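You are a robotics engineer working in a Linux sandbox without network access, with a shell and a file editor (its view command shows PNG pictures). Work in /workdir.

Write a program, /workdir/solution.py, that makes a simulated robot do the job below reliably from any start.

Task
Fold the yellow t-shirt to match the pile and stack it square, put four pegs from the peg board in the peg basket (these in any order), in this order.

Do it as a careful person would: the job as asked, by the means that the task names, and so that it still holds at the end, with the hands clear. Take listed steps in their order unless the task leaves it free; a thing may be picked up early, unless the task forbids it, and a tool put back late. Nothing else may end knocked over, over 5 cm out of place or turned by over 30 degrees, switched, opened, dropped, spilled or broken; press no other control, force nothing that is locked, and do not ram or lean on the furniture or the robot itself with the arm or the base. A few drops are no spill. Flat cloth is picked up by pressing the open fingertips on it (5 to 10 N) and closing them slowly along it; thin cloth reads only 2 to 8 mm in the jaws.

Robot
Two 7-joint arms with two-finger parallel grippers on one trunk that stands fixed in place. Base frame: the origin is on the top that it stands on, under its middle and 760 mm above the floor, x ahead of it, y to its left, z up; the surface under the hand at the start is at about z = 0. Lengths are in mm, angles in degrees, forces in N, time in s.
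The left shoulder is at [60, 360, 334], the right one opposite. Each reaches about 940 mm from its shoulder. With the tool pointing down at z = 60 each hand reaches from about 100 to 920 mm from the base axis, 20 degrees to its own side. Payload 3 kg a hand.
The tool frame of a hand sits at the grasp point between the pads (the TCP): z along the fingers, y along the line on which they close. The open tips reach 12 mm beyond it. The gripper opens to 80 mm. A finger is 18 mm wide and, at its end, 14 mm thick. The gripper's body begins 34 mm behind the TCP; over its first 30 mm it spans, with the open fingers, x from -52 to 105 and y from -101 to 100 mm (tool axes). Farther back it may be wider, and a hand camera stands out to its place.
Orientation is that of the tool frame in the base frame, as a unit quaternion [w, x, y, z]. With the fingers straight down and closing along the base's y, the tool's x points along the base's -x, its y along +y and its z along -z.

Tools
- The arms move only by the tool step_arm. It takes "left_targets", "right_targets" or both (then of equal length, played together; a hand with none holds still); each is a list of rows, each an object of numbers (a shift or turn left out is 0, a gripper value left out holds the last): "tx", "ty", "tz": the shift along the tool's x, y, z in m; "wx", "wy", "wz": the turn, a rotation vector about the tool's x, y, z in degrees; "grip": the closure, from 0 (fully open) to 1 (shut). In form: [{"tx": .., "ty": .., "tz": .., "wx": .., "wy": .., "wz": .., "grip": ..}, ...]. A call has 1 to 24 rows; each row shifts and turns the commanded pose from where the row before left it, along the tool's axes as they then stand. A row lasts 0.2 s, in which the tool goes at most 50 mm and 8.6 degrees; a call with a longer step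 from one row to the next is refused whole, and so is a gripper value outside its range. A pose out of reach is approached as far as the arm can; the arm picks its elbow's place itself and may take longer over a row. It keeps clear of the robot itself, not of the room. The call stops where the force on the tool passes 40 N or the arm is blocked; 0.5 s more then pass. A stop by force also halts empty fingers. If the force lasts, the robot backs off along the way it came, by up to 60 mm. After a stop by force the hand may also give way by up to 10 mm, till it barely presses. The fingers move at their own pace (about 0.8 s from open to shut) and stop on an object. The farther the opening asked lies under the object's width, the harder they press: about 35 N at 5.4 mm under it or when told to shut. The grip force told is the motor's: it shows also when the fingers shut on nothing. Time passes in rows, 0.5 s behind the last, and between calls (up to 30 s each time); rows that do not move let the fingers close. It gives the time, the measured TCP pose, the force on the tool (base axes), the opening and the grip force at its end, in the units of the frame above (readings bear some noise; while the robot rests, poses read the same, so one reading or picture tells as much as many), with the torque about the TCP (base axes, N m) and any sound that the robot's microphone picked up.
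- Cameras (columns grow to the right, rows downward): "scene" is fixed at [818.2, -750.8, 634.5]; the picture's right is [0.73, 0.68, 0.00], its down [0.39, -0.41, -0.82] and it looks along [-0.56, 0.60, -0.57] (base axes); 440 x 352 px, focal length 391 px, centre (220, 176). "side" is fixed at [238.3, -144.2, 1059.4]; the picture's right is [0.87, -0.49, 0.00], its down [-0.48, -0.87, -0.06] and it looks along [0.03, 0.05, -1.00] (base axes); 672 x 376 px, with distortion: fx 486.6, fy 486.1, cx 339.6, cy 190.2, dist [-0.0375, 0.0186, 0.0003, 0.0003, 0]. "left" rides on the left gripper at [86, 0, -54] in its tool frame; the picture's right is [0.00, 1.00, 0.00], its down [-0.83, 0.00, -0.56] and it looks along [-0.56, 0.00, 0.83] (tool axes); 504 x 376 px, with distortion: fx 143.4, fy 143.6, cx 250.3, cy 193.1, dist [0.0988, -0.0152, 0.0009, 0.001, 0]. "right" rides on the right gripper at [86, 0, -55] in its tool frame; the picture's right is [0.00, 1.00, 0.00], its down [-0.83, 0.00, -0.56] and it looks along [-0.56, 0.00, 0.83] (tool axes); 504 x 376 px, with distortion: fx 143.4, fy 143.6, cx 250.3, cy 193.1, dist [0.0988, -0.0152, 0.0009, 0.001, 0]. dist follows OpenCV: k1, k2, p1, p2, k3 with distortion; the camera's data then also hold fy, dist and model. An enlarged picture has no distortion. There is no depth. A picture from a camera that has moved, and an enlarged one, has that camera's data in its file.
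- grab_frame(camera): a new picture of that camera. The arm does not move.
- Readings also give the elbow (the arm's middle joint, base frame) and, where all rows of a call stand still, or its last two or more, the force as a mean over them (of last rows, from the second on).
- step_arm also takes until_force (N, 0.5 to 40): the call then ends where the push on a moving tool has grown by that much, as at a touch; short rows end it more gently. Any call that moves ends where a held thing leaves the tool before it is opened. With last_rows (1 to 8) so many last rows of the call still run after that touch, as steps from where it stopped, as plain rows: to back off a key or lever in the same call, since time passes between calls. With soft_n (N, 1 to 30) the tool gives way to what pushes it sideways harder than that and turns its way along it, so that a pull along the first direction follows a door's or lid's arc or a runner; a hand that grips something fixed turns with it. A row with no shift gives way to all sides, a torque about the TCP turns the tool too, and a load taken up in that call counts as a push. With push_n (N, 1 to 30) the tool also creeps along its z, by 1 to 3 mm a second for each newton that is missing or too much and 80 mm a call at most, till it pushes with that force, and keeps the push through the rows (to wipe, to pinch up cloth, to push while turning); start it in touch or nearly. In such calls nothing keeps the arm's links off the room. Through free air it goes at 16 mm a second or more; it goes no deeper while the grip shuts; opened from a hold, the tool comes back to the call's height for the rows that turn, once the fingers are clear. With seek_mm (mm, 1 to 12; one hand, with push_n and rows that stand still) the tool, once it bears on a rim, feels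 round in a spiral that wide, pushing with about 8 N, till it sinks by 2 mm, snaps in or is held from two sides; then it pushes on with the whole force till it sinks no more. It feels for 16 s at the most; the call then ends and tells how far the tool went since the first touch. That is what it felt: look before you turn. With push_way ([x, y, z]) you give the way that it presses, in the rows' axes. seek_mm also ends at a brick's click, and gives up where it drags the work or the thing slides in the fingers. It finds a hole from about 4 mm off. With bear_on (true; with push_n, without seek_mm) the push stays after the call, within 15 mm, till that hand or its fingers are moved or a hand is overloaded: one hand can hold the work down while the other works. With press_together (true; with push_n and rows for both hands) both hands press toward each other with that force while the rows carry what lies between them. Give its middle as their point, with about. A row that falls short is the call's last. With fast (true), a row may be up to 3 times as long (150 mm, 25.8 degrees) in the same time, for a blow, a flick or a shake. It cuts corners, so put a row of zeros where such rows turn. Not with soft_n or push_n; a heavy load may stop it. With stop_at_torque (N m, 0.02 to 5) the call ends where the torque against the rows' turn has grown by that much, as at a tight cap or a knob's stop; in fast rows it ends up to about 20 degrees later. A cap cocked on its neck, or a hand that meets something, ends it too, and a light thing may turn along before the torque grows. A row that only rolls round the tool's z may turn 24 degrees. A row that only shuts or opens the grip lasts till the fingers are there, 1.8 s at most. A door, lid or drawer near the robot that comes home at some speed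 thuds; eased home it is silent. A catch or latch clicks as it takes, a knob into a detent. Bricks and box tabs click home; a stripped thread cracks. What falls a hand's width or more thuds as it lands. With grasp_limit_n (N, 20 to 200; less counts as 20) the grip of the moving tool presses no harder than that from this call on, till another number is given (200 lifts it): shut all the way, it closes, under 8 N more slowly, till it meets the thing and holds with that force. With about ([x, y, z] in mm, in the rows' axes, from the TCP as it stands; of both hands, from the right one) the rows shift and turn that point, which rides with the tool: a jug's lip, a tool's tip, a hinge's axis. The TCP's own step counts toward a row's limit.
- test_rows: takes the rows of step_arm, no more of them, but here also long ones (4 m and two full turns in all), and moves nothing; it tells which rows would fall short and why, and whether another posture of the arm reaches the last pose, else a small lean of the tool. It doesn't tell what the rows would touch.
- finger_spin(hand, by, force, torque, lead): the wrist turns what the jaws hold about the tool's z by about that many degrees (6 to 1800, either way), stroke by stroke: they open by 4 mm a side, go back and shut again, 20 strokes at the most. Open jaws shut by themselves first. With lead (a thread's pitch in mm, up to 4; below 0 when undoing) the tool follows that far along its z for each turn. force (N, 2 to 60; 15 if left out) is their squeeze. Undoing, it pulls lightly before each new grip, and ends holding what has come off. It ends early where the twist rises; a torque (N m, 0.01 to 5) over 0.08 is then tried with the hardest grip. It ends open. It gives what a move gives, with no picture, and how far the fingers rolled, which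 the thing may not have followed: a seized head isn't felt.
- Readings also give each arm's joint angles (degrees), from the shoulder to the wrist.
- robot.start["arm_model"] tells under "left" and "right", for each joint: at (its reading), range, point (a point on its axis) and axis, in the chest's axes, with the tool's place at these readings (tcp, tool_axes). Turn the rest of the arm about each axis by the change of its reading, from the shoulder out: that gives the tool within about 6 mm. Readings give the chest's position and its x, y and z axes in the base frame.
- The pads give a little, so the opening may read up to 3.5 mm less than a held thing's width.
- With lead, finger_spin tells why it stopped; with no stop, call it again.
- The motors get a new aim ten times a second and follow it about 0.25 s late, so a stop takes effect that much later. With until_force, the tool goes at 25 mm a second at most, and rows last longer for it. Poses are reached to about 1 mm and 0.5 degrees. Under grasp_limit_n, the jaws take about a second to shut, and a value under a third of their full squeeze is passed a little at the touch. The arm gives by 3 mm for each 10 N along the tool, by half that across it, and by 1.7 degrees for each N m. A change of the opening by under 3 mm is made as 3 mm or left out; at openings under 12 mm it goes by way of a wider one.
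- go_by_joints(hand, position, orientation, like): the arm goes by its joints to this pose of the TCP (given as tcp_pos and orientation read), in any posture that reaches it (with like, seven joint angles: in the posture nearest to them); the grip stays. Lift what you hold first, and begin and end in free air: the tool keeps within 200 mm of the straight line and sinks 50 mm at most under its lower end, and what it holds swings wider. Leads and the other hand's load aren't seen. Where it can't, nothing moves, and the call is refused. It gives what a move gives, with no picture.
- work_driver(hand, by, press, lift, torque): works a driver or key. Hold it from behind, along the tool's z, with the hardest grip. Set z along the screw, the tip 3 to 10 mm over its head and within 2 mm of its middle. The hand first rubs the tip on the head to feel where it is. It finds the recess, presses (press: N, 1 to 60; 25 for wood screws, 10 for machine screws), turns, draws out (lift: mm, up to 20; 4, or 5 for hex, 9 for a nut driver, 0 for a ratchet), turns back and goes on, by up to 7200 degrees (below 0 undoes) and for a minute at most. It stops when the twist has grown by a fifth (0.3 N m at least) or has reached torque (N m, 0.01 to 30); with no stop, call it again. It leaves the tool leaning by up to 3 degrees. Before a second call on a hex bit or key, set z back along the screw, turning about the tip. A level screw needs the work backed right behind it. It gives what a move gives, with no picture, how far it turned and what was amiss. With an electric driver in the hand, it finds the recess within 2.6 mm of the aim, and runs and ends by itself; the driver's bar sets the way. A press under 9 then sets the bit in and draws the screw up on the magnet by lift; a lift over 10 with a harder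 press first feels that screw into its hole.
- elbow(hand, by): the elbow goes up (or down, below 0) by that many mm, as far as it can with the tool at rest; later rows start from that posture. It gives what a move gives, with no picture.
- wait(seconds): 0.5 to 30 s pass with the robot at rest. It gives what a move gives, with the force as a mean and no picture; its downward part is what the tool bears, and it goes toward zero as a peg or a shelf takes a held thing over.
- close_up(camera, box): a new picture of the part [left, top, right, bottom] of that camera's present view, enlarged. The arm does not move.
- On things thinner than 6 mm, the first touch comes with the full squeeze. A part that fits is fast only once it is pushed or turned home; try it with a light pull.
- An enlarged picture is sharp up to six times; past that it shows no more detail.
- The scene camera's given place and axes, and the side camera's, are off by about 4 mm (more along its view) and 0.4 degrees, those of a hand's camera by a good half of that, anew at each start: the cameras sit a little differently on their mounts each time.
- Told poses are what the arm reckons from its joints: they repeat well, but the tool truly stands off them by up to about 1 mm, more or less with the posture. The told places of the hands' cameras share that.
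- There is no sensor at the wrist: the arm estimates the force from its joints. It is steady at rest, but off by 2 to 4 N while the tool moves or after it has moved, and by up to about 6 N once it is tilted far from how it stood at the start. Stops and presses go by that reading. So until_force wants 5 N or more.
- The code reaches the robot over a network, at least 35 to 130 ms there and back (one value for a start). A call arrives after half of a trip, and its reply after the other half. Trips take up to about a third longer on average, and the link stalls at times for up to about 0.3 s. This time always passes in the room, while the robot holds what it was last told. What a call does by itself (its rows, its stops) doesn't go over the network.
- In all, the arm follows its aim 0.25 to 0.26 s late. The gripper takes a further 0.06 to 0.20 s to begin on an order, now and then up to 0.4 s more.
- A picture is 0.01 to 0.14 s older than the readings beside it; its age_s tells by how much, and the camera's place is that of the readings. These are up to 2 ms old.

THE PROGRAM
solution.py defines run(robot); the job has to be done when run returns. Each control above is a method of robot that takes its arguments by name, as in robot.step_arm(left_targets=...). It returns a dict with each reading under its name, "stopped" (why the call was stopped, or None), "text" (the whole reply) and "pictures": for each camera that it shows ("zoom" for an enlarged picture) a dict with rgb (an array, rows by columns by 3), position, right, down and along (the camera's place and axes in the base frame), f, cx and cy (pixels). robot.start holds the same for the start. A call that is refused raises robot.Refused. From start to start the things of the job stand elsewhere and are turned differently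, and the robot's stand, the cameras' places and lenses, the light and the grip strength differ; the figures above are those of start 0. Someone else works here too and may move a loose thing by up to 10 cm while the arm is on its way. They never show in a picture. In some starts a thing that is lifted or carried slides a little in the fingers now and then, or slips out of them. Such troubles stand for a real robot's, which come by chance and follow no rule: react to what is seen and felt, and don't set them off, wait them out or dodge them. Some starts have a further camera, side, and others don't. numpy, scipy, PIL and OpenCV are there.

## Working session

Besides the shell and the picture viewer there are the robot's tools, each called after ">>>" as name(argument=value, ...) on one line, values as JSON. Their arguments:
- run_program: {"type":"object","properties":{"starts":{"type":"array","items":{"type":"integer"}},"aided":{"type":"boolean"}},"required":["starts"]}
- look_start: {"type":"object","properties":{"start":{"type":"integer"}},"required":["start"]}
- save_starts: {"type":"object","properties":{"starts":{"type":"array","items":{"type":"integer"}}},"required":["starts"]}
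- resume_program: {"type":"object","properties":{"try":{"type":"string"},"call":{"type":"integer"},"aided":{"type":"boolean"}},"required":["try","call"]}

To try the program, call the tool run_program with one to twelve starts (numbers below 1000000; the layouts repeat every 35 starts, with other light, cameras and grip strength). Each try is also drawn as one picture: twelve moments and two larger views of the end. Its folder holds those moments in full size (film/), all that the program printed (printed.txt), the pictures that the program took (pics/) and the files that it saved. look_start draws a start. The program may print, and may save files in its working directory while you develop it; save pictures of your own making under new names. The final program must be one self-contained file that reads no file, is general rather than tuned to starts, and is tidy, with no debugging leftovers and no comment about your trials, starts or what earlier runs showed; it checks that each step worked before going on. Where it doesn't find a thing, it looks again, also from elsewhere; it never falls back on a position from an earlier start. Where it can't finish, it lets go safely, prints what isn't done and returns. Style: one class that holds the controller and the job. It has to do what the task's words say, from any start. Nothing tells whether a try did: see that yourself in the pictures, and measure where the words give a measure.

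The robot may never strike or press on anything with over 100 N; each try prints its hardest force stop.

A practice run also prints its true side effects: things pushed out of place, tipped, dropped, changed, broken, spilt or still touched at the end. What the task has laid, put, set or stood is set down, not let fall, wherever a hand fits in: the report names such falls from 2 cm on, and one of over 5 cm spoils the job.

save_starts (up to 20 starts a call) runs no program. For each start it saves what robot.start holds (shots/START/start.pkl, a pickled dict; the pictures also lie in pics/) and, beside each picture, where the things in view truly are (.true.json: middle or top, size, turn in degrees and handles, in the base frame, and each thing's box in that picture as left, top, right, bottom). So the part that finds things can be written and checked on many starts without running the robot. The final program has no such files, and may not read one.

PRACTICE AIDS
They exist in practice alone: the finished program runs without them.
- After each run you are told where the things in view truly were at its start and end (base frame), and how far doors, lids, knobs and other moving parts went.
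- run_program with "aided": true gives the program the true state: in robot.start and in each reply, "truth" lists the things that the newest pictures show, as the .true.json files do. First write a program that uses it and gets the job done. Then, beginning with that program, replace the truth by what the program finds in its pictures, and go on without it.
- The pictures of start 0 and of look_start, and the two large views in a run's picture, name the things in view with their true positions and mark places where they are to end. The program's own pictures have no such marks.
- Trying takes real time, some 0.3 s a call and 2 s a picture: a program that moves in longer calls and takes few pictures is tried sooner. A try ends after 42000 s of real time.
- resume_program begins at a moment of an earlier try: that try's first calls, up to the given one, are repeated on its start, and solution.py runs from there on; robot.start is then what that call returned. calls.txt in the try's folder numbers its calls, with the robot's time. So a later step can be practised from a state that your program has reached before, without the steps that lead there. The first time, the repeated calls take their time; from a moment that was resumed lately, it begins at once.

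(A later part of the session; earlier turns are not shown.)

```bash
cd /workdir; ls runs/007_start4; for s in 4 10 1 0; do echo == $s; cat runs/007_start$s/log.txt | cut -c1-220; done
```

```text
01_survey.jpg
01_survey.pkl
02_trail.jpg
02_trail.pkl
03_trail.jpg
03_trail.pkl
04_hang.jpg
04_hang.pkl
05_hangL.jpg
05_hangL.pkl
06_half.jpg
06_half.pkl
07_hang.jpg
07_hang.pkl
08_hangL.jpg
08_hangL.pkl
09_flat.jpg
09_flat.pkl
calls.txt
film
film.png
joints.txt
log.txt
pics
printed.txt
solution.py
== 4
[   3|  1.8] {'fast': True} 6 L 340 -20 560 (0 -0 0) F -0 1 1 w80.0 g0 R 360 -400 340 (0 0 0) F 2 -1 2 w40.0 g0 
    edge 572.0 lane -222.0 232.0
    truth 01_survey [[342.0, 43.0, 1.0], [345.0, -9.0, 1.0], [346.0, -107.0, 1.0], [267.0, 46.0, 1.0]] [340.0, -13.0, 46.0] 0.2 97.0
[  17|  4.5] {'fast': True} 10 L 360 399 340 (0 1 0) F -0 -0 -1 w40.0 g0 R 350 -109 25 (0 -0 0) F 1 0 2 w40.0 g0 
[  81|  8.1] {'push_n': 7} 5 L 360 399 340 (0 1 0) F -0 -0 -1 w40.0 g0 R 350 -109 16 (-0 -0 10) F 1 0 4 w2.4 g40 
[ 196| 14.2] {'fast': True} 24 L 293 104 431 (0 1 0) F -1 -0 1 w40.0 g0 R 655 6 154 (-0 -1 1) F 1 -1 0 w2.4 g40 
[ 227| 15.9] {'fast': True} 2 L 280 45 450 (0 -0 0) F -0 0 1 w40.0 g0 R 690 5 118 (0 -0 2) F 0 0 1 w2.4 g40 
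    truth 02_trail [[347.0, 21.0, 14.0], [451.0, 46.0, 30.0], [690.0, 9.0, 93.0], [454.0, -23.0, 1.0]] [646.0, -79.0, -31.0] 0.4 134.0
[ 278| 18.4] {'fast': True} 9 L 361 21 21 (0 0 1) F 1 1 2 w40.0 g0 R 690 6 118 (0 -0 2) F 0 -0 1 w2.4 g40 
[ 340| 21.2] {'push_n': 7} 5 L 361 20 15 (-0 1 7) F 2 -2 6 w3.4 g40 R 690 6 118 (0 -0 2) F 0 -0 1 w2.4 g40 
[ 448| 26.6] {'fast': True} 24 L 586 6 222 (-1 -1 3) F -1 -0 0 w3.4 g41 R 320 -218 393 (-0 1 2) F 1 -3 0 w40.4 g0 
[ 478| 27.9] {'fast': True} 4 L 691 7 116 (-1 -2 4) F 1 -0 -0 w3.4 g40 R 280 -36 448 (0 1 2) F 1 -1 1 w40.4 g0 
    truth 03_trail [[670.0, 8.0, 108.0], [504.0, 44.0, 34.0], [342.0, -20.0, 2.0], [491.0, 62.0, 11.0]] [400.0, -42.0, 8.0] 0.3 118.0
[ 541| 31.0] {'fast': True} 8 L 691 7 116 (-1 -2 4) F -0 -1 0 w3.4 g40 R 354 -25 20 (0 0 2) F 0 -0 2 w40.4 g0 
[ 618| 34.7] {'push_n': 7} 5 L 691 7 116 (-1 -2 4) F -0 -1 0 w3.4 g40 R 355 -25 14 (-0 -0 8) F 0 -1 9 w2.4 g39 
    dist 352.9
[ 686| 38.1] {'fast': True} 11 L 232 175 400 (-2 2 0) F 2 -1 1 w3.2 g40 R 232 -168 398 (-2 2 2) F 2 1 1 w2.4 g40 
[ 745| 41.7] {'until_force': 6} 15 L 231 250 400 (-1 2 0) F -1 -2 -2 w3.2 g40 R 233 -243 398 (-3 2 2) F 1 1 1 w2.4 g39 
    taut 492.7
    truth hang [[234.0, 272.0, 393.0], [223.0, 39.0, 188.0], [233.0, -254.0, 385.0], [219.0, 126.0, 89.0]] [234.0, -114.0, 164.0] 0.2 402.0
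    truth hangL [[234.0, 272.0, 392.0], [215.0, 41.0, 189.0], [233.0, -254.0, 385.0], [249.0, 135.0, 88.0]] [217.0, -111.0, 165.0] 0.1 402.0
[ 785| 44.1] {'fast': True} 9 L 499 226 70 (1 -1 2) F -1 1 2 w3.2 g40 R 500 -214 68 (0 -1 4) F -1 -2 -1 w2.4 g39 
[ 801| 45.3] {} 1 L 499 226 70 (1 -1 2) F -1 -0 0 w47.9 g0 R 500 -215 68 (-0 0 4) F 0 -1 -1 w48.0 g0 
[ 812| 47.4] {'fast': True} 8 L 344 -7 558 (-4 2 2) F 1 1 0 w47.9 g0 R 362 -401 337 (-2 1 3) F 2 0 1 w40.0 g0 
    truth 06_half [[529.0, 266.0, 2.0], [345.0, 44.0, 6.0], [525.0, -237.0, 12.0], [279.0, 134.0, 1.0]] [343.0, -114.0, 2.0] 0.6 29.0
    pair [[279.0, 134.0], [525.0, -237.0]] 445.1
[ 825| 50.3] {'fast': True} 10 L 292 124 21 (1 0 1) F 0 -0 0 w39.9 g0 R 514 -223 19 (-0 -1 3) F 0 0 2 w40.0 g0 
[ 878| 53.5] {'push_n': 7} 5 L 293 124 15 (0 1 7) F -0 -0 6 w3.5 g40 R 515 -223 13 (-0 -1 9) F -0 0 7 w3.4 g40 
[ 931| 56.1] {'fast': True} 10 L 173 209 498 (-3 -2 2) F 0 -0 0 w3.5 g39 R 172 -199 500 (-2 1 0) F 2 -1 0 w3.3 g39 
[ 973| 58.7] {'until_force': 6} 15 L 173 251 498 (-3 32 2) F 0 -3 2 w3.5 g40 R 172 -240 499 (-2 -33 1) F 2 3 -0 w3.3 g40 stopped in row 10 (right hand): the force on the tool changed by as much as was asked; the commande
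       ["stopped in row 10 (right hand): the force on the tool changed by as much as was asked; the commanded pose now lies on the row's line, as far along as the tool got"]
    taut 490.7
    truth hang [[166.0, 160.0, 183.0], [178.0, -141.0, 201.0], [170.0, -260.0, 503.0], [171.0, 270.0, 490.0]] [152.0, 3.0, 436.0] 0.1 515.0
    truth hangL [[170.0, 159.0, 183.0], [180.0, -140.0, 203.0], [170.0, -260.0, 503.0], [171.0, 270.0, 490.0]] [149.0, 3.0, 437.0] 0.1 515.0
[1028| 61.8] {'fast': True} 12 L 560 226 73 (-0 -2 -1) F -1 -0 0 w3.5 g39 R 561 -215 74 (-1 0 -2) F -1 0 1 w3.3 g40 
[1042| 62.9] {} 1 L 560 227 72 (0 -2 -0) F -1 -0 0 w47.7 g0 R 560 -215 73 (-0 0 -1) F -1 0 1 w47.6 g0 
[1047| 66.0] {'fast': True} 9 L 340 -4 560 (0 -1 -0) F 1 -0 2 w47.7 g0 R 361 -399 342 (-1 -1 -2) F 2 -1 2 w39.6 g0 
    truth 09_flat [[337.0, 146.0, 9.0], [378.0, -126.0, 2.0], [570.0, -240.0, 16.0], [562.0, 245.0, 10.0]] [498.0, 1.0, 10.0] 0.6 34.0
== 10
[   5|  1.8] {'fast': True} 6 L 340 -20 560 (0 -0 -0) F 0 -2 -1 w80.0 g0 R 360 -401 340 (0 1 0) F 0 -1 -0 w40.0 g0 
    edge 628.0 lane -192.0 250.0
    truth 01_survey [[392.0, 93.0, 1.0], [395.0, 41.0, 1.0], [396.0, -57.0, 1.0], [317.0, 96.0, 1.0]] [390.0, 37.0, 46.0] 0.2 97.0
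[  25|  4.6] {'fast': True} 10 L 360 400 340 (-0 -0 0) F 0 -1 0 w40.0 g0 R 409 -50 25 (-1 0 -0) F 1 1 1 w40.0 g0 
[ 186| 12.2] {'push_n': 7} 5 L 360 400 340 (-0 -0 0) F -0 -1 0 w40.0 g0 R 409 -50 16 (-1 0 9) F 1 -1 7 w7.5 g4 
[ 327| 18.3] {'fast': True} 24 L 308 179 413 (-1 -0 0) F -0 1 1 w40.0 g0 R 620 30 187 (-0 -1 3) F 2 -2 0 w4.0 g35 
[ 354| 19.5] {'fast': True} 3 L 281 69 450 (-1 -0 0) F -1 1 0 w40.0 g0 R 689 29 116 (1 0 4) F 2 -0 0 w4.0 g34 
    truth 02_trail [[380.0, 48.0, 14.0], [501.0, 104.0, 31.0], [691.0, 30.0, 97.0], [482.0, 7.0, 1.0]] [638.0, -35.0, 7.0] 0.4 129.0
[ 416| 22.2] {'fast': True} 10 L 399 48 22 (0 -1 0) F -2 -1 3 w40.0 g0 R 689 29 116 (1 -0 4) F 2 -0 0 w4.0 g34 
[ 479| 24.9] {'push_n': 7} 5 L 399 47 16 (-0 0 6) F -1 -1 7 w3.5 g35 R 689 29 116 (1 -0 4) F 2 -0 0 w4.0 g34 
[ 594| 31.2] {'fast': True} 24 L 585 31 225 (0 -2 0) F -2 -0 0 w3.5 g35 R 321 -204 394 (-1 -2 0) F 1 0 1 w40.0 g0 
[ 641| 33.8] {'fast': True} 4 L 689 31 119 (1 -2 1) F -1 -2 2 w3.5 g35 R 281 -9 448 (-1 -2 2) F 0 0 1 w40.0 g0 
    truth 03_trail [[661.0, 30.0, 117.0], [616.0, -7.0, 2.0], [355.0, 47.0, 1.0], [481.0, 62.0, 16.0]] [387.0, 0.0, 4.0] 0.3 121.0
[ 658| 34.7] {'fast': True} 8 L 690 31 119 (-0 -2 1) F -0 -2 0 w3.5 g35 R 287 -10 436 (115 -28 -414) F 1 1 0 w40.0 g0 
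[ 672| 35.5] {'push_n': 7} 5 L 690 31 119 (-0 -2 1) F -0 -2 0 w3.5 g35 R 287 -10 435 (115 -29 -413) F 1 1 0 w40.0 g0 
    dist 513.2
[ 702| 37.1] {'fast': True} 10 L 654 67 175 (-424 214 225) F 0 -1 -1 w3.5 g35 R 268 -37 389 (-38 -186 11) F 1 1 2 w40.0 g0 
[ 763| 40.6] {'until_force': 6} 15 L 581 79 174 (-351 277 226) F 1 1 1 w3.5 g35 R 265 -111 389 (-35 -187 11) F 1 0 -0 w40.0 g0 
    taut 426.8
    truth hang [[553.0, 83.0, 171.0], [616.0, -6.0, 2.0], [355.0, 47.0, 1.0], [481.0, 62.0, 16.0]] [387.0, 0.0, 4.0] 0.3 175.0
    truth hangL [[553.0, 83.0, 171.0], [616.0, -6.0, 2.0], [355.0, 47.0, 1.0], [481.0, 62.0, 16.0]] [387.0, 0.0, 4.0] 0.3 175.0
[ 839| 44.5] {'fast': True} 10 L 731 243 -50 (-231 -7 122) F -1 -1 5 w3.5 g36 R 455 0 161 (45 -179 -89) F 1 -0 0 w40.0 g0 stopped in row 9 (left hand): the force on the tool passed its limit at 153 N (the readings are fr
       ['stops so far: 1, the hardest at 153 N', 'stopped in row 9 (left hand): the force on the tool passed its limit at 153 N (the readings are from after the stop); the commanded pose is now the measured one']
[ 865| 45.9] {} 1 L 731 242 -50 (0 1 0) F -2 0 3 w48.5 g0 R 455 2 164 (1 -1 -2) F 1 -0 1 w48.0 g0 
       ['stops so far: 1, the hardest at 153 N']
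[ 883| 49.3] {'fast': True} 11 L 337 20 559 (3 -2 1) F 0 -0 1 w48.5 g0 R 359 -400 340 (1 0 -0) F 1 -0 -2 w40.0 g0 
       ['stops so far: 1, the hardest at 153 N']
    Traceback (most recent call last):
  File "solution.py", line 302, in run
    try: j.run()
         ~~~~~^^
  File "solution.py", line 293, in run
    m = s.see('left', 'half'); s.keep(*s.last)
  File "solution.py", line 248, in see
    m = ndi.binary_fill_holes(parts(grow(grow(m, -4), 4))[0]); s.last = (name, pic, im, m)
                              ~~~~~~~~~~~~~~~~~~~~~~~~~~~^^^
IndexError: list index out of range

== 1
[   5|  1.9] {'fast': True} 6 L 340 -20 561 (-0 0 -1) F 0 1 1 w80.0 g0 R 360 -400 340 (0 -0 -0) F -1 0 1 w40.0 g0 
    edge 626.0 lane -312.0 170.0
    truth 01_survey [[439.0, -65.0, 2.0], [384.0, -71.0, 1.0], [332.0, 29.0, 1.0], [428.0, -148.0, 1.0]] [281.0, -46.0, 4.0] 0.2 98.0
[  24|  4.7] {'fast': True} 10 L 360 400 341 (0 -0 -1) F 2 -1 0 w40.0 g0 R 449 -135 25 (-0 -0 -0) F -0 -0 1 w40.0 g0 
[ 202| 12.1] {'push_n': 7} 5 L 360 400 341 (0 -0 -1) F 2 -1 -0 w40.0 g0 R 449 -135 16 (-1 -1 9) F -2 2 8 w7.0 g4 
[ 333| 17.6] {'fast': True} 24 L 314 154 403 (-0 -0 0) F 0 0 0 w40.0 g0 R 600 -71 207 (-0 -0 3) F 0 1 0 w4.2 g33 
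[ 370| 19.0] {'fast': True} 4 L 280 -30 450 (-0 -1 -0) F 0 -0 0 w40.0 g0 R 690 -72 117 (-0 1 3) F -0 0 0 w4.2 g33 
    truth 02_trail [[539.0, -16.0, 2.0], [415.0, -130.0, 2.0], [429.0, -101.0, 1.0], [697.0, -70.0, 84.0]] [575.0, -27.0, 2.0] 0.3 120.0
[ 438| 21.9] {'fast': True} 11 L 419 -130 22 (0 0 -0) F 1 -1 1 w40.0 g0 R 690 -71 116 (-0 0 4) F -0 0 0 w4.2 g33 
[ 517| 25.1] {'push_n': 7} 5 L 419 -131 17 (-0 1 5) F -1 -1 7 w2.5 g33 R 690 -71 116 (-0 0 4) F -0 0 -0 w4.2 g33 
[ 543| 26.3] {'fast': True} 24 L 419 -130 130 (229 59 32) F 0 -0 -0 w2.5 g32 R 690 -71 116 (-394 -98 312) F -0 0 0 w47.5 g0 
[ 572| 28.1] {'fast': True} 2 L 456 -111 88 (234 40 32) F 0 -0 -0 w2.5 g33 R 740 -53 152 (-460 -58 298) F 0 1 0 w47.5 g0 
    truth 03_trail [[531.0, -16.0, 2.0], [404.0, -107.0, 32.0], [427.0, -87.0, 1.0], [669.0, -62.0, -181.0]] [580.0, -27.0, 1.0] 0.3 91.0
[ 614| 30.7] {'fast': True} 11 L 456 -111 89 (234 40 31) F 1 -0 0 w2.5 g33 R 858 -418 -126 (-190 341 148) F -1 0 1 w39.5 g0 
[ 628| 31.7] {'push_n': 7} 5 L 456 -111 89 (234 40 31) F 1 0 0 w2.5 g33 R 857 -418 -128 (-189 341 150) F -0 0 2 w39.5 g0 
    dist 458.3
[ 722| 38.3] {'fast': True} 17 L -51 -123 374 (281 277 26) F -1 0 -2 w2.5 g33 R 233 -295 400 (-3 -0 -0) F -1 1 0 w39.5 g0 
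[ 751| 40.6] {'until_force': 6} 16 L -60 -108 374 (290 336 26) F 1 -0 -0 w2.5 g33 R 231 -319 400 (-1 -51 -0) F -0 2 0 w39.5 g0 
    taut 360.9
    truth hang [[-75.0, -51.0, 175.0], [-82.0, -97.0, 291.0], [-86.0, -184.0, 20.0], [102.0, -245.0, 3.0]] [8.0, -85.0, 1.0] 0.2 373.0
    truth hangL [[-74.0, -51.0, 175.0], [-82.0, -97.0, 291.0], [-85.0, -184.0, 20.0], [102.0, -245.0, 3.0]] [8.0, -85.0, 1.0] 0.2 373.0
[ 777| 42.5] {'fast': True} 10 L -15 -196 373 (515 299 -301) F -1 0 -0 w2.5 g34 R 231 -194 400 (269 -51 -328) F -1 -0 -0 w39.5 g0 
[ 799| 43.9] {} 1 L -15 -195 373 (515 299 -301) F -0 0 0 w48.2 g0 R 231 -194 400 (269 -51 -328) F -1 -0 0 w47.5 g0 
[ 873| 48.4] {'fast': True} 8 L -25 -249 600 (365 168 -40) F 1 -1 -0 w48.2 g0 R 176 -256 597 (184 -144 -257) F -0 1 1 w39.5 g0 
    truth 06_half [[-33.0, -98.0, 31.0], [-70.0, -188.0, 35.0], [-36.0, -271.0, 1.0], [112.0, -255.0, 7.0]] [0.0, -107.0, 1.0] 0.2 91.0
    pair [[-33.0, -98.0], [-70.0, -188.0]] 97.3
[ 916| 51.4] {'fast': True} 11 L -103 -325 481 (83 216 -459) F 2 -0 -2 w40.2 g0 R 110 -226 569 (-164 38 -547) F 1 -0 1 w39.5 g0 
[ 944| 53.4] {'push_n': 7} 5 L -102 -325 469 (83 216 -447) F 1 -2 -1 w0.0 g23 R 110 -227 563 (-163 39 -541) F 1 -0 1 w0.0 g26 
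[ 969| 55.2] {'fast': True} 11 L -59 -208 343 (229 236 157) F 1 -0 0 w0.0 g23 R 168 -234 314 (2 63 186) F -0 1 2 w0.0 g26 
[1053| 62.2] {'until_force': 6} 15 L -78 -135 340 (248 239 160) F 0 1 1 w0.0 g24 R 168 -302 345 (2 56 155) F 2 2 1 w0.0 g26 
    taut 297.4
    truth hang [[-33.0, -98.0, 31.0], [-70.0, -188.0, 35.0], [-36.0, -271.0, 1.0], [112.0, -255.0, 7.0]] [0.0, -107.0, 1.0] 0.2 91.0
    truth hangL [[-33.0, -98.0, 31.0], [-70.0, -188.0, 35.0], [-36.0, -271.0, 1.0], [112.0, -255.0, 7.0]] [0.0, -107.0, 1.0] 0.2 91.0
[1093| 65.4] {'fast': True} 12 L 166 -109 66 (394 180 6) F 1 -0 -1 w0.0 g24 R 316 -406 29 (244 192 43) F 0 2 -0 w0.5 g0 stopped in row 9 (right hand): the force on the tool passed its limit at 355 N (the readings are fro
       ['stops so far: 1, the hardest at 355 N', 'stopped in row 9 (right hand): the force on the tool passed its limit at 355 N (the readings are from after the stop); the commanded pose is now the measured one']
[1118| 67.3] {} 1 L 166 -109 66 (1 0 -0) F 0 -0 -1 w47.8 g0 R 318 -404 34 (-2 -1 -4) F 1 0 30 w47.0 g0 
       ['stops so far: 1, the hardest at 355 N']
[1151| 70.0] {'fast': True} 8 L 340 -82 560 (0 1 0) F 2 -1 -2 w47.8 g0 R 360 -399 339 (-0 -1 1) F 0 2 0 w40.5 g0 
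       ['stops so far: 1, the hardest at 355 N']
    truth 09_flat [[-33.0, -98.0, 31.0], [-70.0, -188.0, 35.0], [-36.0, -271.0, 1.0], [112.0, -255.0, 7.0]] [0.0, -107.0, 1.0] 0.2 91.0
== 0
[   5|  1.8] {'fast': True} 6 L 339 -20 560 (1 0 -0) F -2 0 2 w80.1 g0 R 360 -400 340 (-0 -0 0) F -0 0 0 w39.9 g0 
    edge 580.0 lane -172.0 260.0
    truth 01_survey [[265.0, 45.0, 2.0], [320.0, 51.0, 1.0], [372.0, -49.0, 1.0], [276.0, 128.0, 1.0]] [423.0, 26.0, 4.0] 0.2 98.0
[  22|  4.7] {'fast': True} 10 L 256 113 25 (-0 0 -0) F 1 1 1 w39.9 g0 R 360 -400 340 (0 0 -0) F -1 1 -0 w39.9 g0 
[ 203| 11.7] {'push_n': 7} 5 L 256 113 16 (-1 0 9) F 2 -1 6 w7.0 g7 R 360 -400 340 (0 0 -0) F -1 1 -0 w39.9 g0 
[ 350| 18.0] {'fast': True} 24 L 691 44 115 (-1 0 5) F -1 1 0 w6.6 g6 R 280 3 450 (-0 1 -0) F 1 0 0 w39.9 g0 
[ 385| 19.5] {} 1 L 691 44 115 (-1 0 5) F -1 1 0 w6.6 g6 R 280 3 450 (-0 1 -0) F 1 0 0 w39.9 g0 
    truth 02_trail [[524.0, 115.0, 2.0], [439.0, 2.0, 2.0], [467.0, 52.0, 1.0], [686.0, 47.0, 78.0]] [558.0, 91.0, 2.0] 0.2 118.0
[ 450| 22.2] {'fast': True} 9 L 690 45 115 (-0 -1 5) F -0 1 0 w6.6 g6 R 444 -19 22 (0 0 -0) F -0 -0 1 w39.9 g0 
[ 534| 25.4] {'push_n': 7} 5 L 690 44 115 (-0 -0 5) F -1 1 0 w6.6 g6 R 444 -18 18 (-0 -1 4) F 0 -1 8 w2.4 g32 
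[ 629| 30.7] {'fast': True} 24 L 298 146 426 (-2 1 2) F -1 1 1 w40.2 g0 R 648 43 158 (-0 1 4) F -0 -0 1 w2.4 g32 
[ 647| 31.7] {'fast': True} 2 L 283 82 448 (-3 2 2) F 0 2 2 w40.2 g0 R 690 43 116 (0 1 4) F 0 0 -0 w2.4 g32 
    truth 03_trail [[564.0, 60.0, 30.0], [596.0, 32.0, 47.0], [390.0, -4.0, 15.0], [470.0, 8.0, 1.0]] [341.0, 53.0, 11.0] 0.3 112.0
[ 710| 35.1] {'fast': True} 8 L 360 60 19 (-0 -0 3) F 2 2 2 w40.2 g0 R 690 43 116 (-0 1 4) F -1 1 -0 w2.4 g32 
[ 839| 42.1] {'push_n': 7} 5 L 360 60 16 (-1 -0 6) F 0 1 7 w5.6 g5 R 690 43 116 (-0 1 4) F -0 1 -0 w2.4 g32 
    dist 346.1
[ 900| 45.8] {'fast': True} 11 L 232 212 399 (-2 -0 1) F 0 1 1 w3.5 g36 R 233 -125 398 (-3 1 2) F -0 0 1 w2.4 g32 
[ 951| 49.5] {'until_force': 6} 15 L 232 281 399 (-2 6 1) F -1 -2 -0 w3.5 g35 R 232 -193 398 (-2 -6 2) F -1 2 0 w2.4 g31 stopped in row 15 (left hand): the force on the tool changed by as much as was asked; the commanded
       ["stopped in row 15 (left hand): the force on the tool changed by as much as was asked; the commanded pose now lies on the row's line, as far along as the tool got"]
    taut 473.8
    truth hang [[249.0, -60.0, 274.0], [252.0, -133.0, 330.0], [262.0, 136.0, 243.0], [215.0, 152.0, 170.0]] [232.0, 296.0, 385.0] 0.2 404.0
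    truth hangL [[249.0, -60.0, 274.0], [252.0, -133.0, 330.0], [261.0, 135.0, 243.0], [212.0, 152.0, 170.0]] [232.0, 296.0, 385.0] 0.2 404.0
[ 991| 52.2] {'fast': True} 9 L 498 266 71 (2 -2 1) F 0 0 -1 w3.5 g35 R 500 -176 72 (0 0 0) F -1 0 0 w2.4 g32 
[1012| 53.5] {} 1 L 498 266 71 (2 -2 1) F -0 0 -1 w47.9 g0 R 500 -176 72 (0 0 0) F -0 -0 0 w47.6 g0 
[1015| 55.7] {'fast': True} 8 L 341 35 559 (-1 -1 1) F -0 2 -1 w47.9 g0 R 361 -400 341 (-1 0 -1) F 0 0 0 w39.5 g0 
    truth 06_half [[438.0, -57.0, 16.0], [489.0, -134.0, 2.0], [438.0, 126.0, 1.0], [368.0, 133.0, 1.0]] [515.0, 272.0, 6.0] 0.4 48.0
    pair [[368.0, 133.0], [438.0, 126.0]] 70.3
[1020| 57.9] {'fast': True} 11 L 378 126 230 (6 13 -208) F 0 0 1 w40.2 g0 R 419 -4 172 (19 130 -150) F 0 0 -0 w39.5 g0 stopped in row 7 (left hand): the force on the tool passed its limit at 67 N (the readings are from a
       ['stops so far: 1, the hardest at 67 N', 'stopped in row 7 (left hand): the force on the tool passed its limit at 67 N (the readings are from after the stop) (hand on the other arm); the commanded pose is now the 
[1023| 59.7] {'push_n': 7} 5 L 379 126 225 (-0 0 5) F 0 1 2 w0.0 g25 R 419 -4 164 (0 1 7) F -1 -1 1 w0.0 g28 
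       ['stops so far: 1, the hardest at 67 N']
[1026| 62.1] {'fast': True} 9 L 170 145 500 (0 -1 -0) F -1 2 1 w0.0 g26 R 171 -56 500 (-1 0 -0) F -0 0 0 w0.0 g28 
       ['stops so far: 1, the hardest at 67 N']
[1032| 65.6] {'until_force': 6} 15 L 170 219 500 (0 0 0) F -3 -1 2 w0.0 g25 R 171 -131 501 (-1 -0 -1) F -0 0 -0 w0.0 g27 
       ['stops so far: 1, the hardest at 67 N']
    taut 349.7
    truth hang [[438.0, -57.0, 16.0], [489.0, -134.0, 2.0], [438.0, 126.0, 1.0], [368.0, 133.0, 1.0]] [515.0, 272.0, 6.0] 0.4 48.0
    truth hangL [[438.0, -57.0, 16.0], [489.0, -134.0, 2.0], [438.0, 126.0, 1.0], [368.0, 133.0, 1.0]] [515.0, 272.0, 6.0] 0.4 48.0
[1037| 68.7] {'fast': True} 12 L 560 213 72 (-0 0 0) F -1 1 -0 w0.0 g25 R 559 -125 72 (1 0 -0) F -0 0 0 w0.0 g27 
       ['stops so far: 1, the hardest at 67 N']
[1039| 70.1] {} 1 L 560 213 72 (0 -0 -0) F -1 1 0 w47.9 g0 R 558 -125 71 (2 0 1) F -0 -0 0 w48.3 g0 
       ['stops so far: 1, the hardest at 67 N']
[1043| 73.0] {'fast': True} 8 L 340 33 560 (-0 1 0) F -0 1 2 w47.9 g0 R 360 -400 340 (0 -0 -0) F -0 0 1 w40.2 g0 
       ['stops so far: 1, the hardest at 67 N']
    truth 09_flat [[438.0, -57.0, 16.0], [489.0, -134.0, 2.0], [438.0, 126.0, 1.0], [368.0, 133.0, 1.0]] [515.0, 272.0, 6.0] 0.4 48.0
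```

```bash
cd /workdir; cat mo.py; python mo.py tmp/a.png 5 1 $(for s in 0 4 9 21 26; do ls runs/007_start$s/*half.jpg; done) $(for s in 0 4 9 21 26; do ls runs/007_start$s/*flat.jpg; done) $(for s in 24 31 1 2; do ls runs/007_start$s/*half.jpg; done); python mo.py tmp/b.png 5 1 $(for s in 24 31 1 2; do ls runs/007_start$s/*flat.jpg; done)
```

```text
import sys,cv2,numpy as np,os
# usage: mo.py out ncols [scale] files...
out=sys.argv[1]; n=int(sys.argv[2]); fs=sys.argv[3:]
sc=1.0
try: sc=float(fs[0]); fs=fs[1:]
except: pass
ims=[]
for f in fs:
    im=cv2.imread(f)
    if im is None: continue
    if sc!=1: im=cv2.resize(im,None,fx=sc,fy=sc,interpolation=cv2.INTER_AREA if sc<1 else cv2.INTER_CUBIC)
    cv2.putText(im,os.path.basename(f)[:-4],(4,14),0,0.5,(0,255,0),1); ims.append(im)
h=max(i.shape[0] for i in ims); w=max(i.shape[1] for i in ims)
ims=[cv2.copyMakeBorder(i,0,h-i.shape[0],0,w-i.shape[1],0) for i in ims]
while len(ims)%n: ims.append(np.zeros_like(ims[0]))
cv2.imwrite(out,np.vstack([np.hstack(ims[i:i+n]) for i in range(0,len(ims),n)]))
```

View /workdir/tmp/a.png

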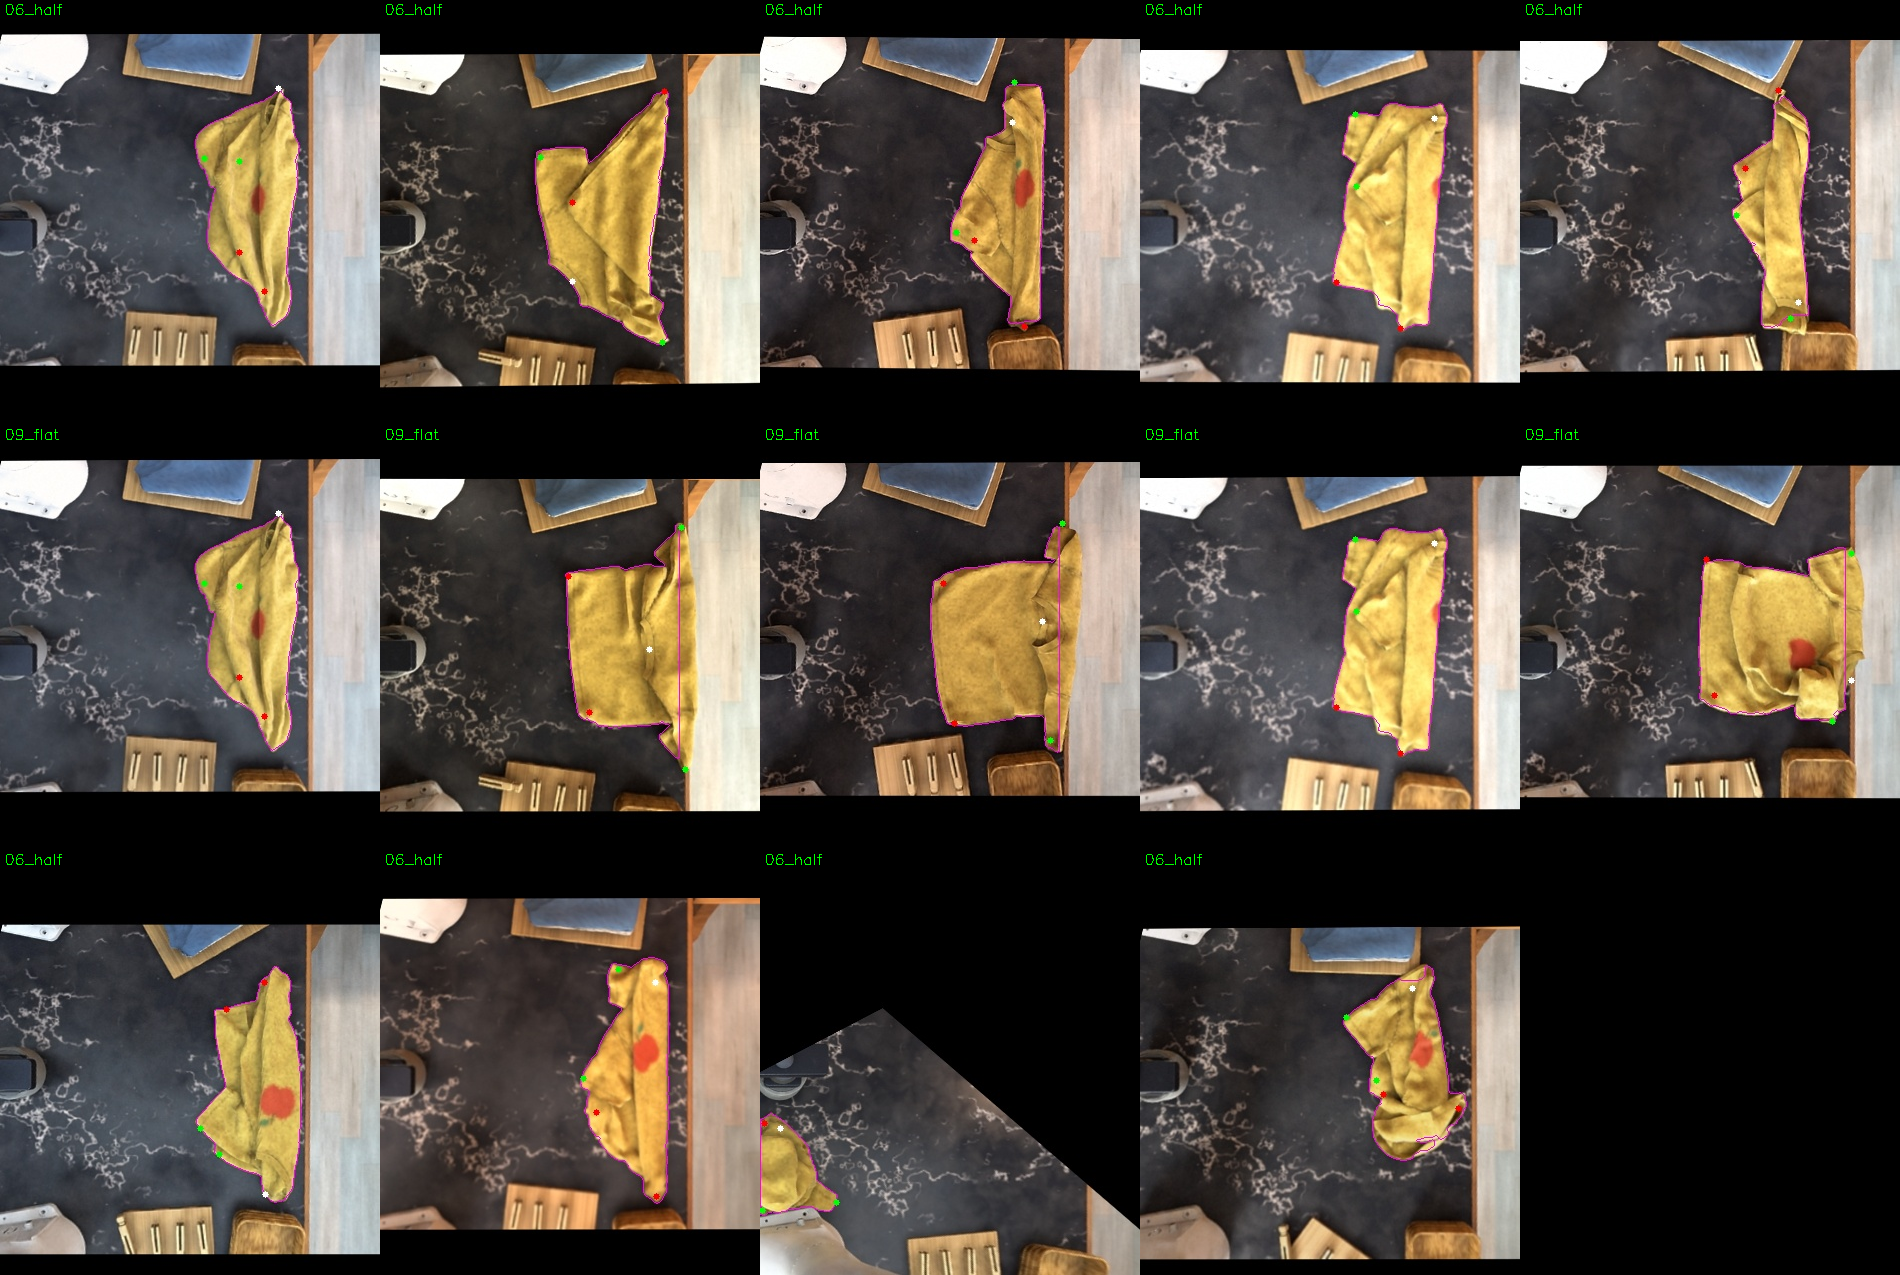

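View /workdir/runs/007_start4/film.png

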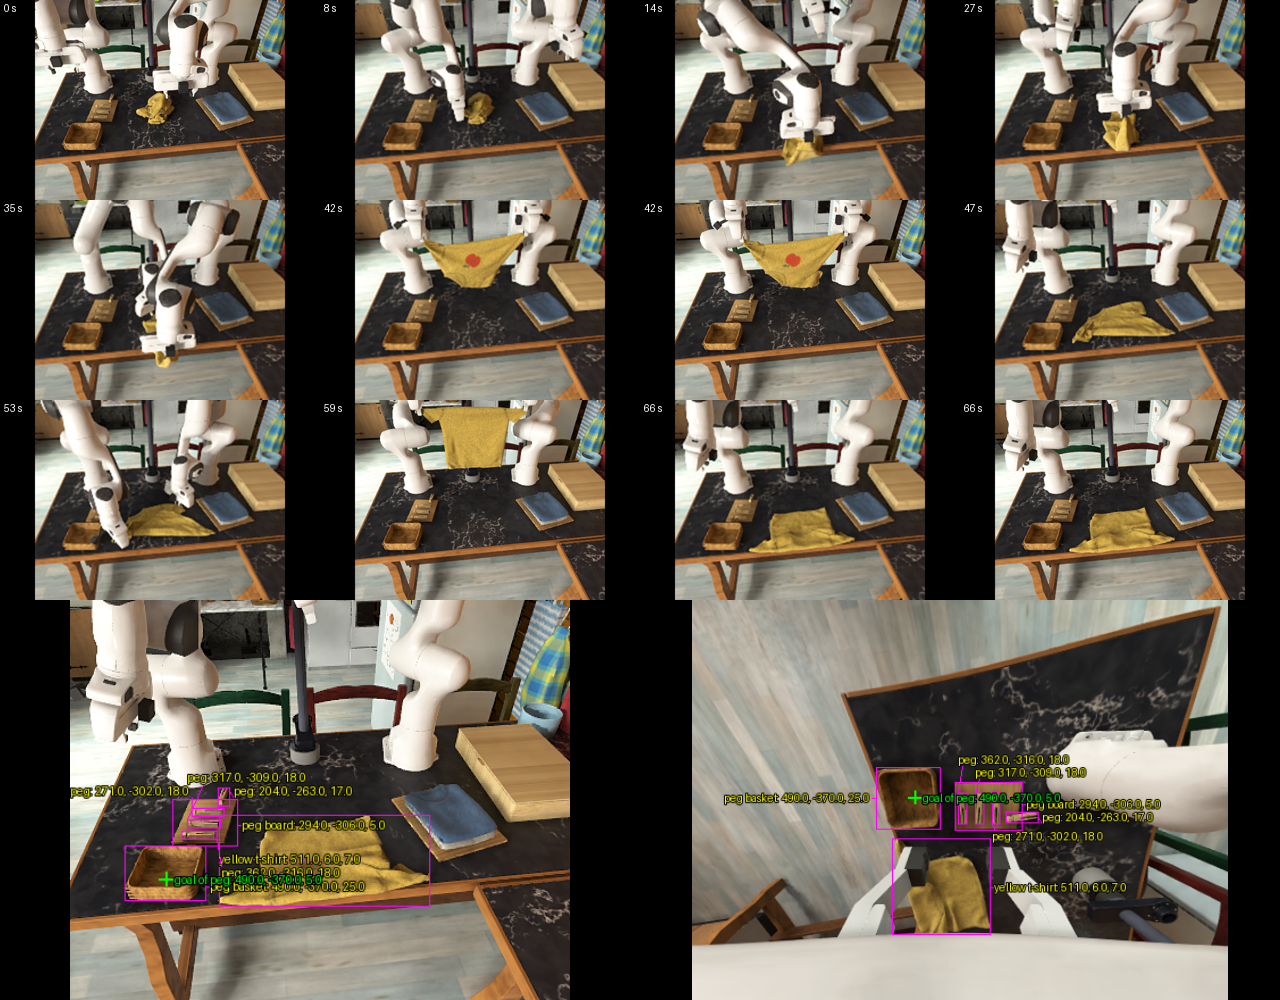

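```bash
cd /workdir; cut -c1-400 runs/007_start1/calls.txt | head -20; echo; cut -c1-400 runs/007_start10/calls.txt | head -20; cat runs/007_start10/joints.txt; cat runs/007_start1/joints.txt | head -12
```

```text
1 1.9 s step_arm
2 2.0 s close_up
3 4.7 s step_arm
4 12.1 s step_arm
5 17.6 s step_arm
6 19.0 s step_arm
7 19.1 s close_up
8 21.9 s step_arm
9 25.1 s step_arm
10 26.3 s step_arm
11 28.1 s step_arm
12 28.1 s close_up
13 30.7 s step_arm
14 31.7 s step_arm
15 38.3 s step_arm
16 40.6 s step_arm
17 40.7 s grab_frame
18 40.7 s grab_frame
19 42.5 s step_arm
20 43.9 s step_arm

1 1.8 s step_arm
2 1.9 s close_up
3 4.6 s step_arm
4 12.2 s step_arm
5 18.3 s step_arm
6 19.5 s step_arm
7 19.5 s close_up
8 22.2 s step_arm
9 24.9 s step_arm
10 31.2 s step_arm
11 33.8 s step_arm
12 33.8 s close_up
13 34.7 s step_arm
14 35.5 s step_arm
15 37.1 s step_arm
16 40.6 s step_arm
17 40.7 s grab_frame
18 40.8 s grab_frame
19 44.5 s step_arm
20 45.9 s step_arm
1.8 [-17.5, -13.7, 64.8, 88.7, 1.9, 107.8, -44.1] [24.3, -47.5, -20.0, 156.0, -29.5, 77.7, -60.4]
4.6 [-16.8, -46.8, 15.9, 157.8, -3.7, 68.9, -84.8] [52.0, 25.2, -7.8, 141.2, 14.1, 14.1, -80.0]
12.2 [-16.8, -46.8, 15.9, 157.8, -3.7, 68.9, -84.8] [51.0, 26.8, -6.8, 140.8, 14.4, 12.5, -80.4]
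18.3 [-3.1, -49.7, 34.0, 141.5, 11.4, 89.1, -68.3] [33.3, 32.4, 1.9, 94.1, -1.4, 54.0, 35.7]
19.5 [-3.3, -42.4, 44.4, 126.2, 15.3, 95.0, -59.0] [30.9, 49.0, 1.2, 76.4, -1.3, 55.1, 32.4]
22.2 [-74.5, -45.4, 126.7, 135.8, 72.0, 37.0, -0.9] [30.9, 49.0, 1.2, 76.4, -1.3, 55.1, 32.4]
24.9 [-75.2, -46.1, 127.6, 135.2, 72.8, 36.9, -1.4] [30.9, 49.0, 1.2, 76.4, -1.3, 55.1, 32.4]
31.2 [-93.6, -34.9, 118.3, 108.1, 36.1, 59.0, 9.6] [25.7, -40.6, 10.0, 144.9, -5.6, 84.8, -51.1]
33.8 [-103.4, -84.2, 96.7, 82.3, 83.5, 84.0, -4.6] [30.7, -19.8, 26.1, 118.5, 0.0, 92.1, -35.4]
34.7 [-103.6, -84.2, 96.8, 82.1, 83.5, 84.0, -4.6] [30.1, -19.5, 25.9, 120.0, 0.6, 90.2, -33.6]
35.5 [-103.6, -84.2, 96.8, 82.1, 83.5, 84.0, -4.6] [30.1, -19.5, 25.9, 120.2, 0.6, 90.0, -33.6]
37.1 [-97.6, -98.6, 77.4, 95.3, 97.7, 103.0, -20.7] [33.2, -33.5, 20.4, 140.5, 11.7, 71.5, -40.7]
40.6 [-82.8, -83.0, 88.0, 111.7, 82.8, 89.0, -24.2] [33.1, -45.0, 14.1, 149.0, 10.2, 75.3, -46.9]
44.5 [-136.6, -70.2, 139.1, 84.3, 56.3, 48.1, -27.8] [23.0, 13.5, 19.2, 129.7, -7.1, 38.4, -40.1]
45.9 [-136.7, -70.2, 139.1, 84.2, 56.4, 48.1, -27.9] [23.1, 13.3, 19.3, 129.7, -6.9, 38.4, -40.2]
49.3 [-23.5, -29.6, 57.4, 96.2, 12.0, 107.6, -58.6] [3.2, -45.1, -2.1, 157.2, -16.8, 71.7, -72.4]
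1.9 [40.1, -4.8, 16.4, 88.4, -7.3, 108.5, -35.4] [5.7, -44.9, -4.1, 156.9, -18.5, 72.3, -70.7]
4.7 [21.0, -46.7, -17.3, 156.0, -27.3, 76.5, -62.5] [30.1, 23.5, 0.0, 144.6, 1.2, 12.1, -102.3]
12.1 [21.0, -46.7, -17.3, 156.0, -27.3, 76.5, -62.5] [30.2, 25.1, -0.1, 144.3, 0.7, 10.2, -101.9]
17.6 [37.7, -35.0, 6.0, 140.0, -7.1, 85.9, -42.5] [-3.1, 23.0, 33.6, 111.2, -16.2, 51.0, 38.7]
19.0 [42.6, -12.2, 19.0, 112.2, -3.5, 92.7, -29.0] [1.9, 44.3, 27.5, 91.1, -24.5, 51.3, 38.4]
21.9 [48.0, 39.3, 5.5, 112.2, -7.0, 28.7, 85.8] [1.9, 44.3, 27.5, 91.1, -24.5, 51.3, 38.4]
25.1 [48.4, 40.1, 5.1, 111.9, -7.2, 28.2, 86.0] [1.9, 44.3, 27.5, 91.1, -24.5, 51.3, 38.4]
26.3 [47.0, 26.1, 6.9, 114.8, -4.8, 39.4, 84.3] [1.9, 44.4, 27.5, 91.0, -24.5, 51.3, 38.3]
28.1 [44.4, 31.9, 5.6, 112.6, -5.2, 35.8, 80.7] [6.1, 50.9, 26.8, 72.8, -23.7, 62.5, 33.9]
30.7 [44.4, 31.8, 5.7, 112.6, -5.1, 35.8, 80.7] [-4.2, 98.6, -0.7, 26.7, 3.8, 39.7, 118.4]
31.7 [44.4, 31.8, 5.7, 112.6, -5.1, 35.8, 80.7] [-4.2, 98.7, -0.7, 26.8, 3.8, 39.4, 118.3]
38.3 [13.7, 54.7, 111.3, 120.4, -49.1, 87.2, 77.6] [28.9, -74.2, -4.8, 160.2, -4.5, 94.0, -62.8]
```

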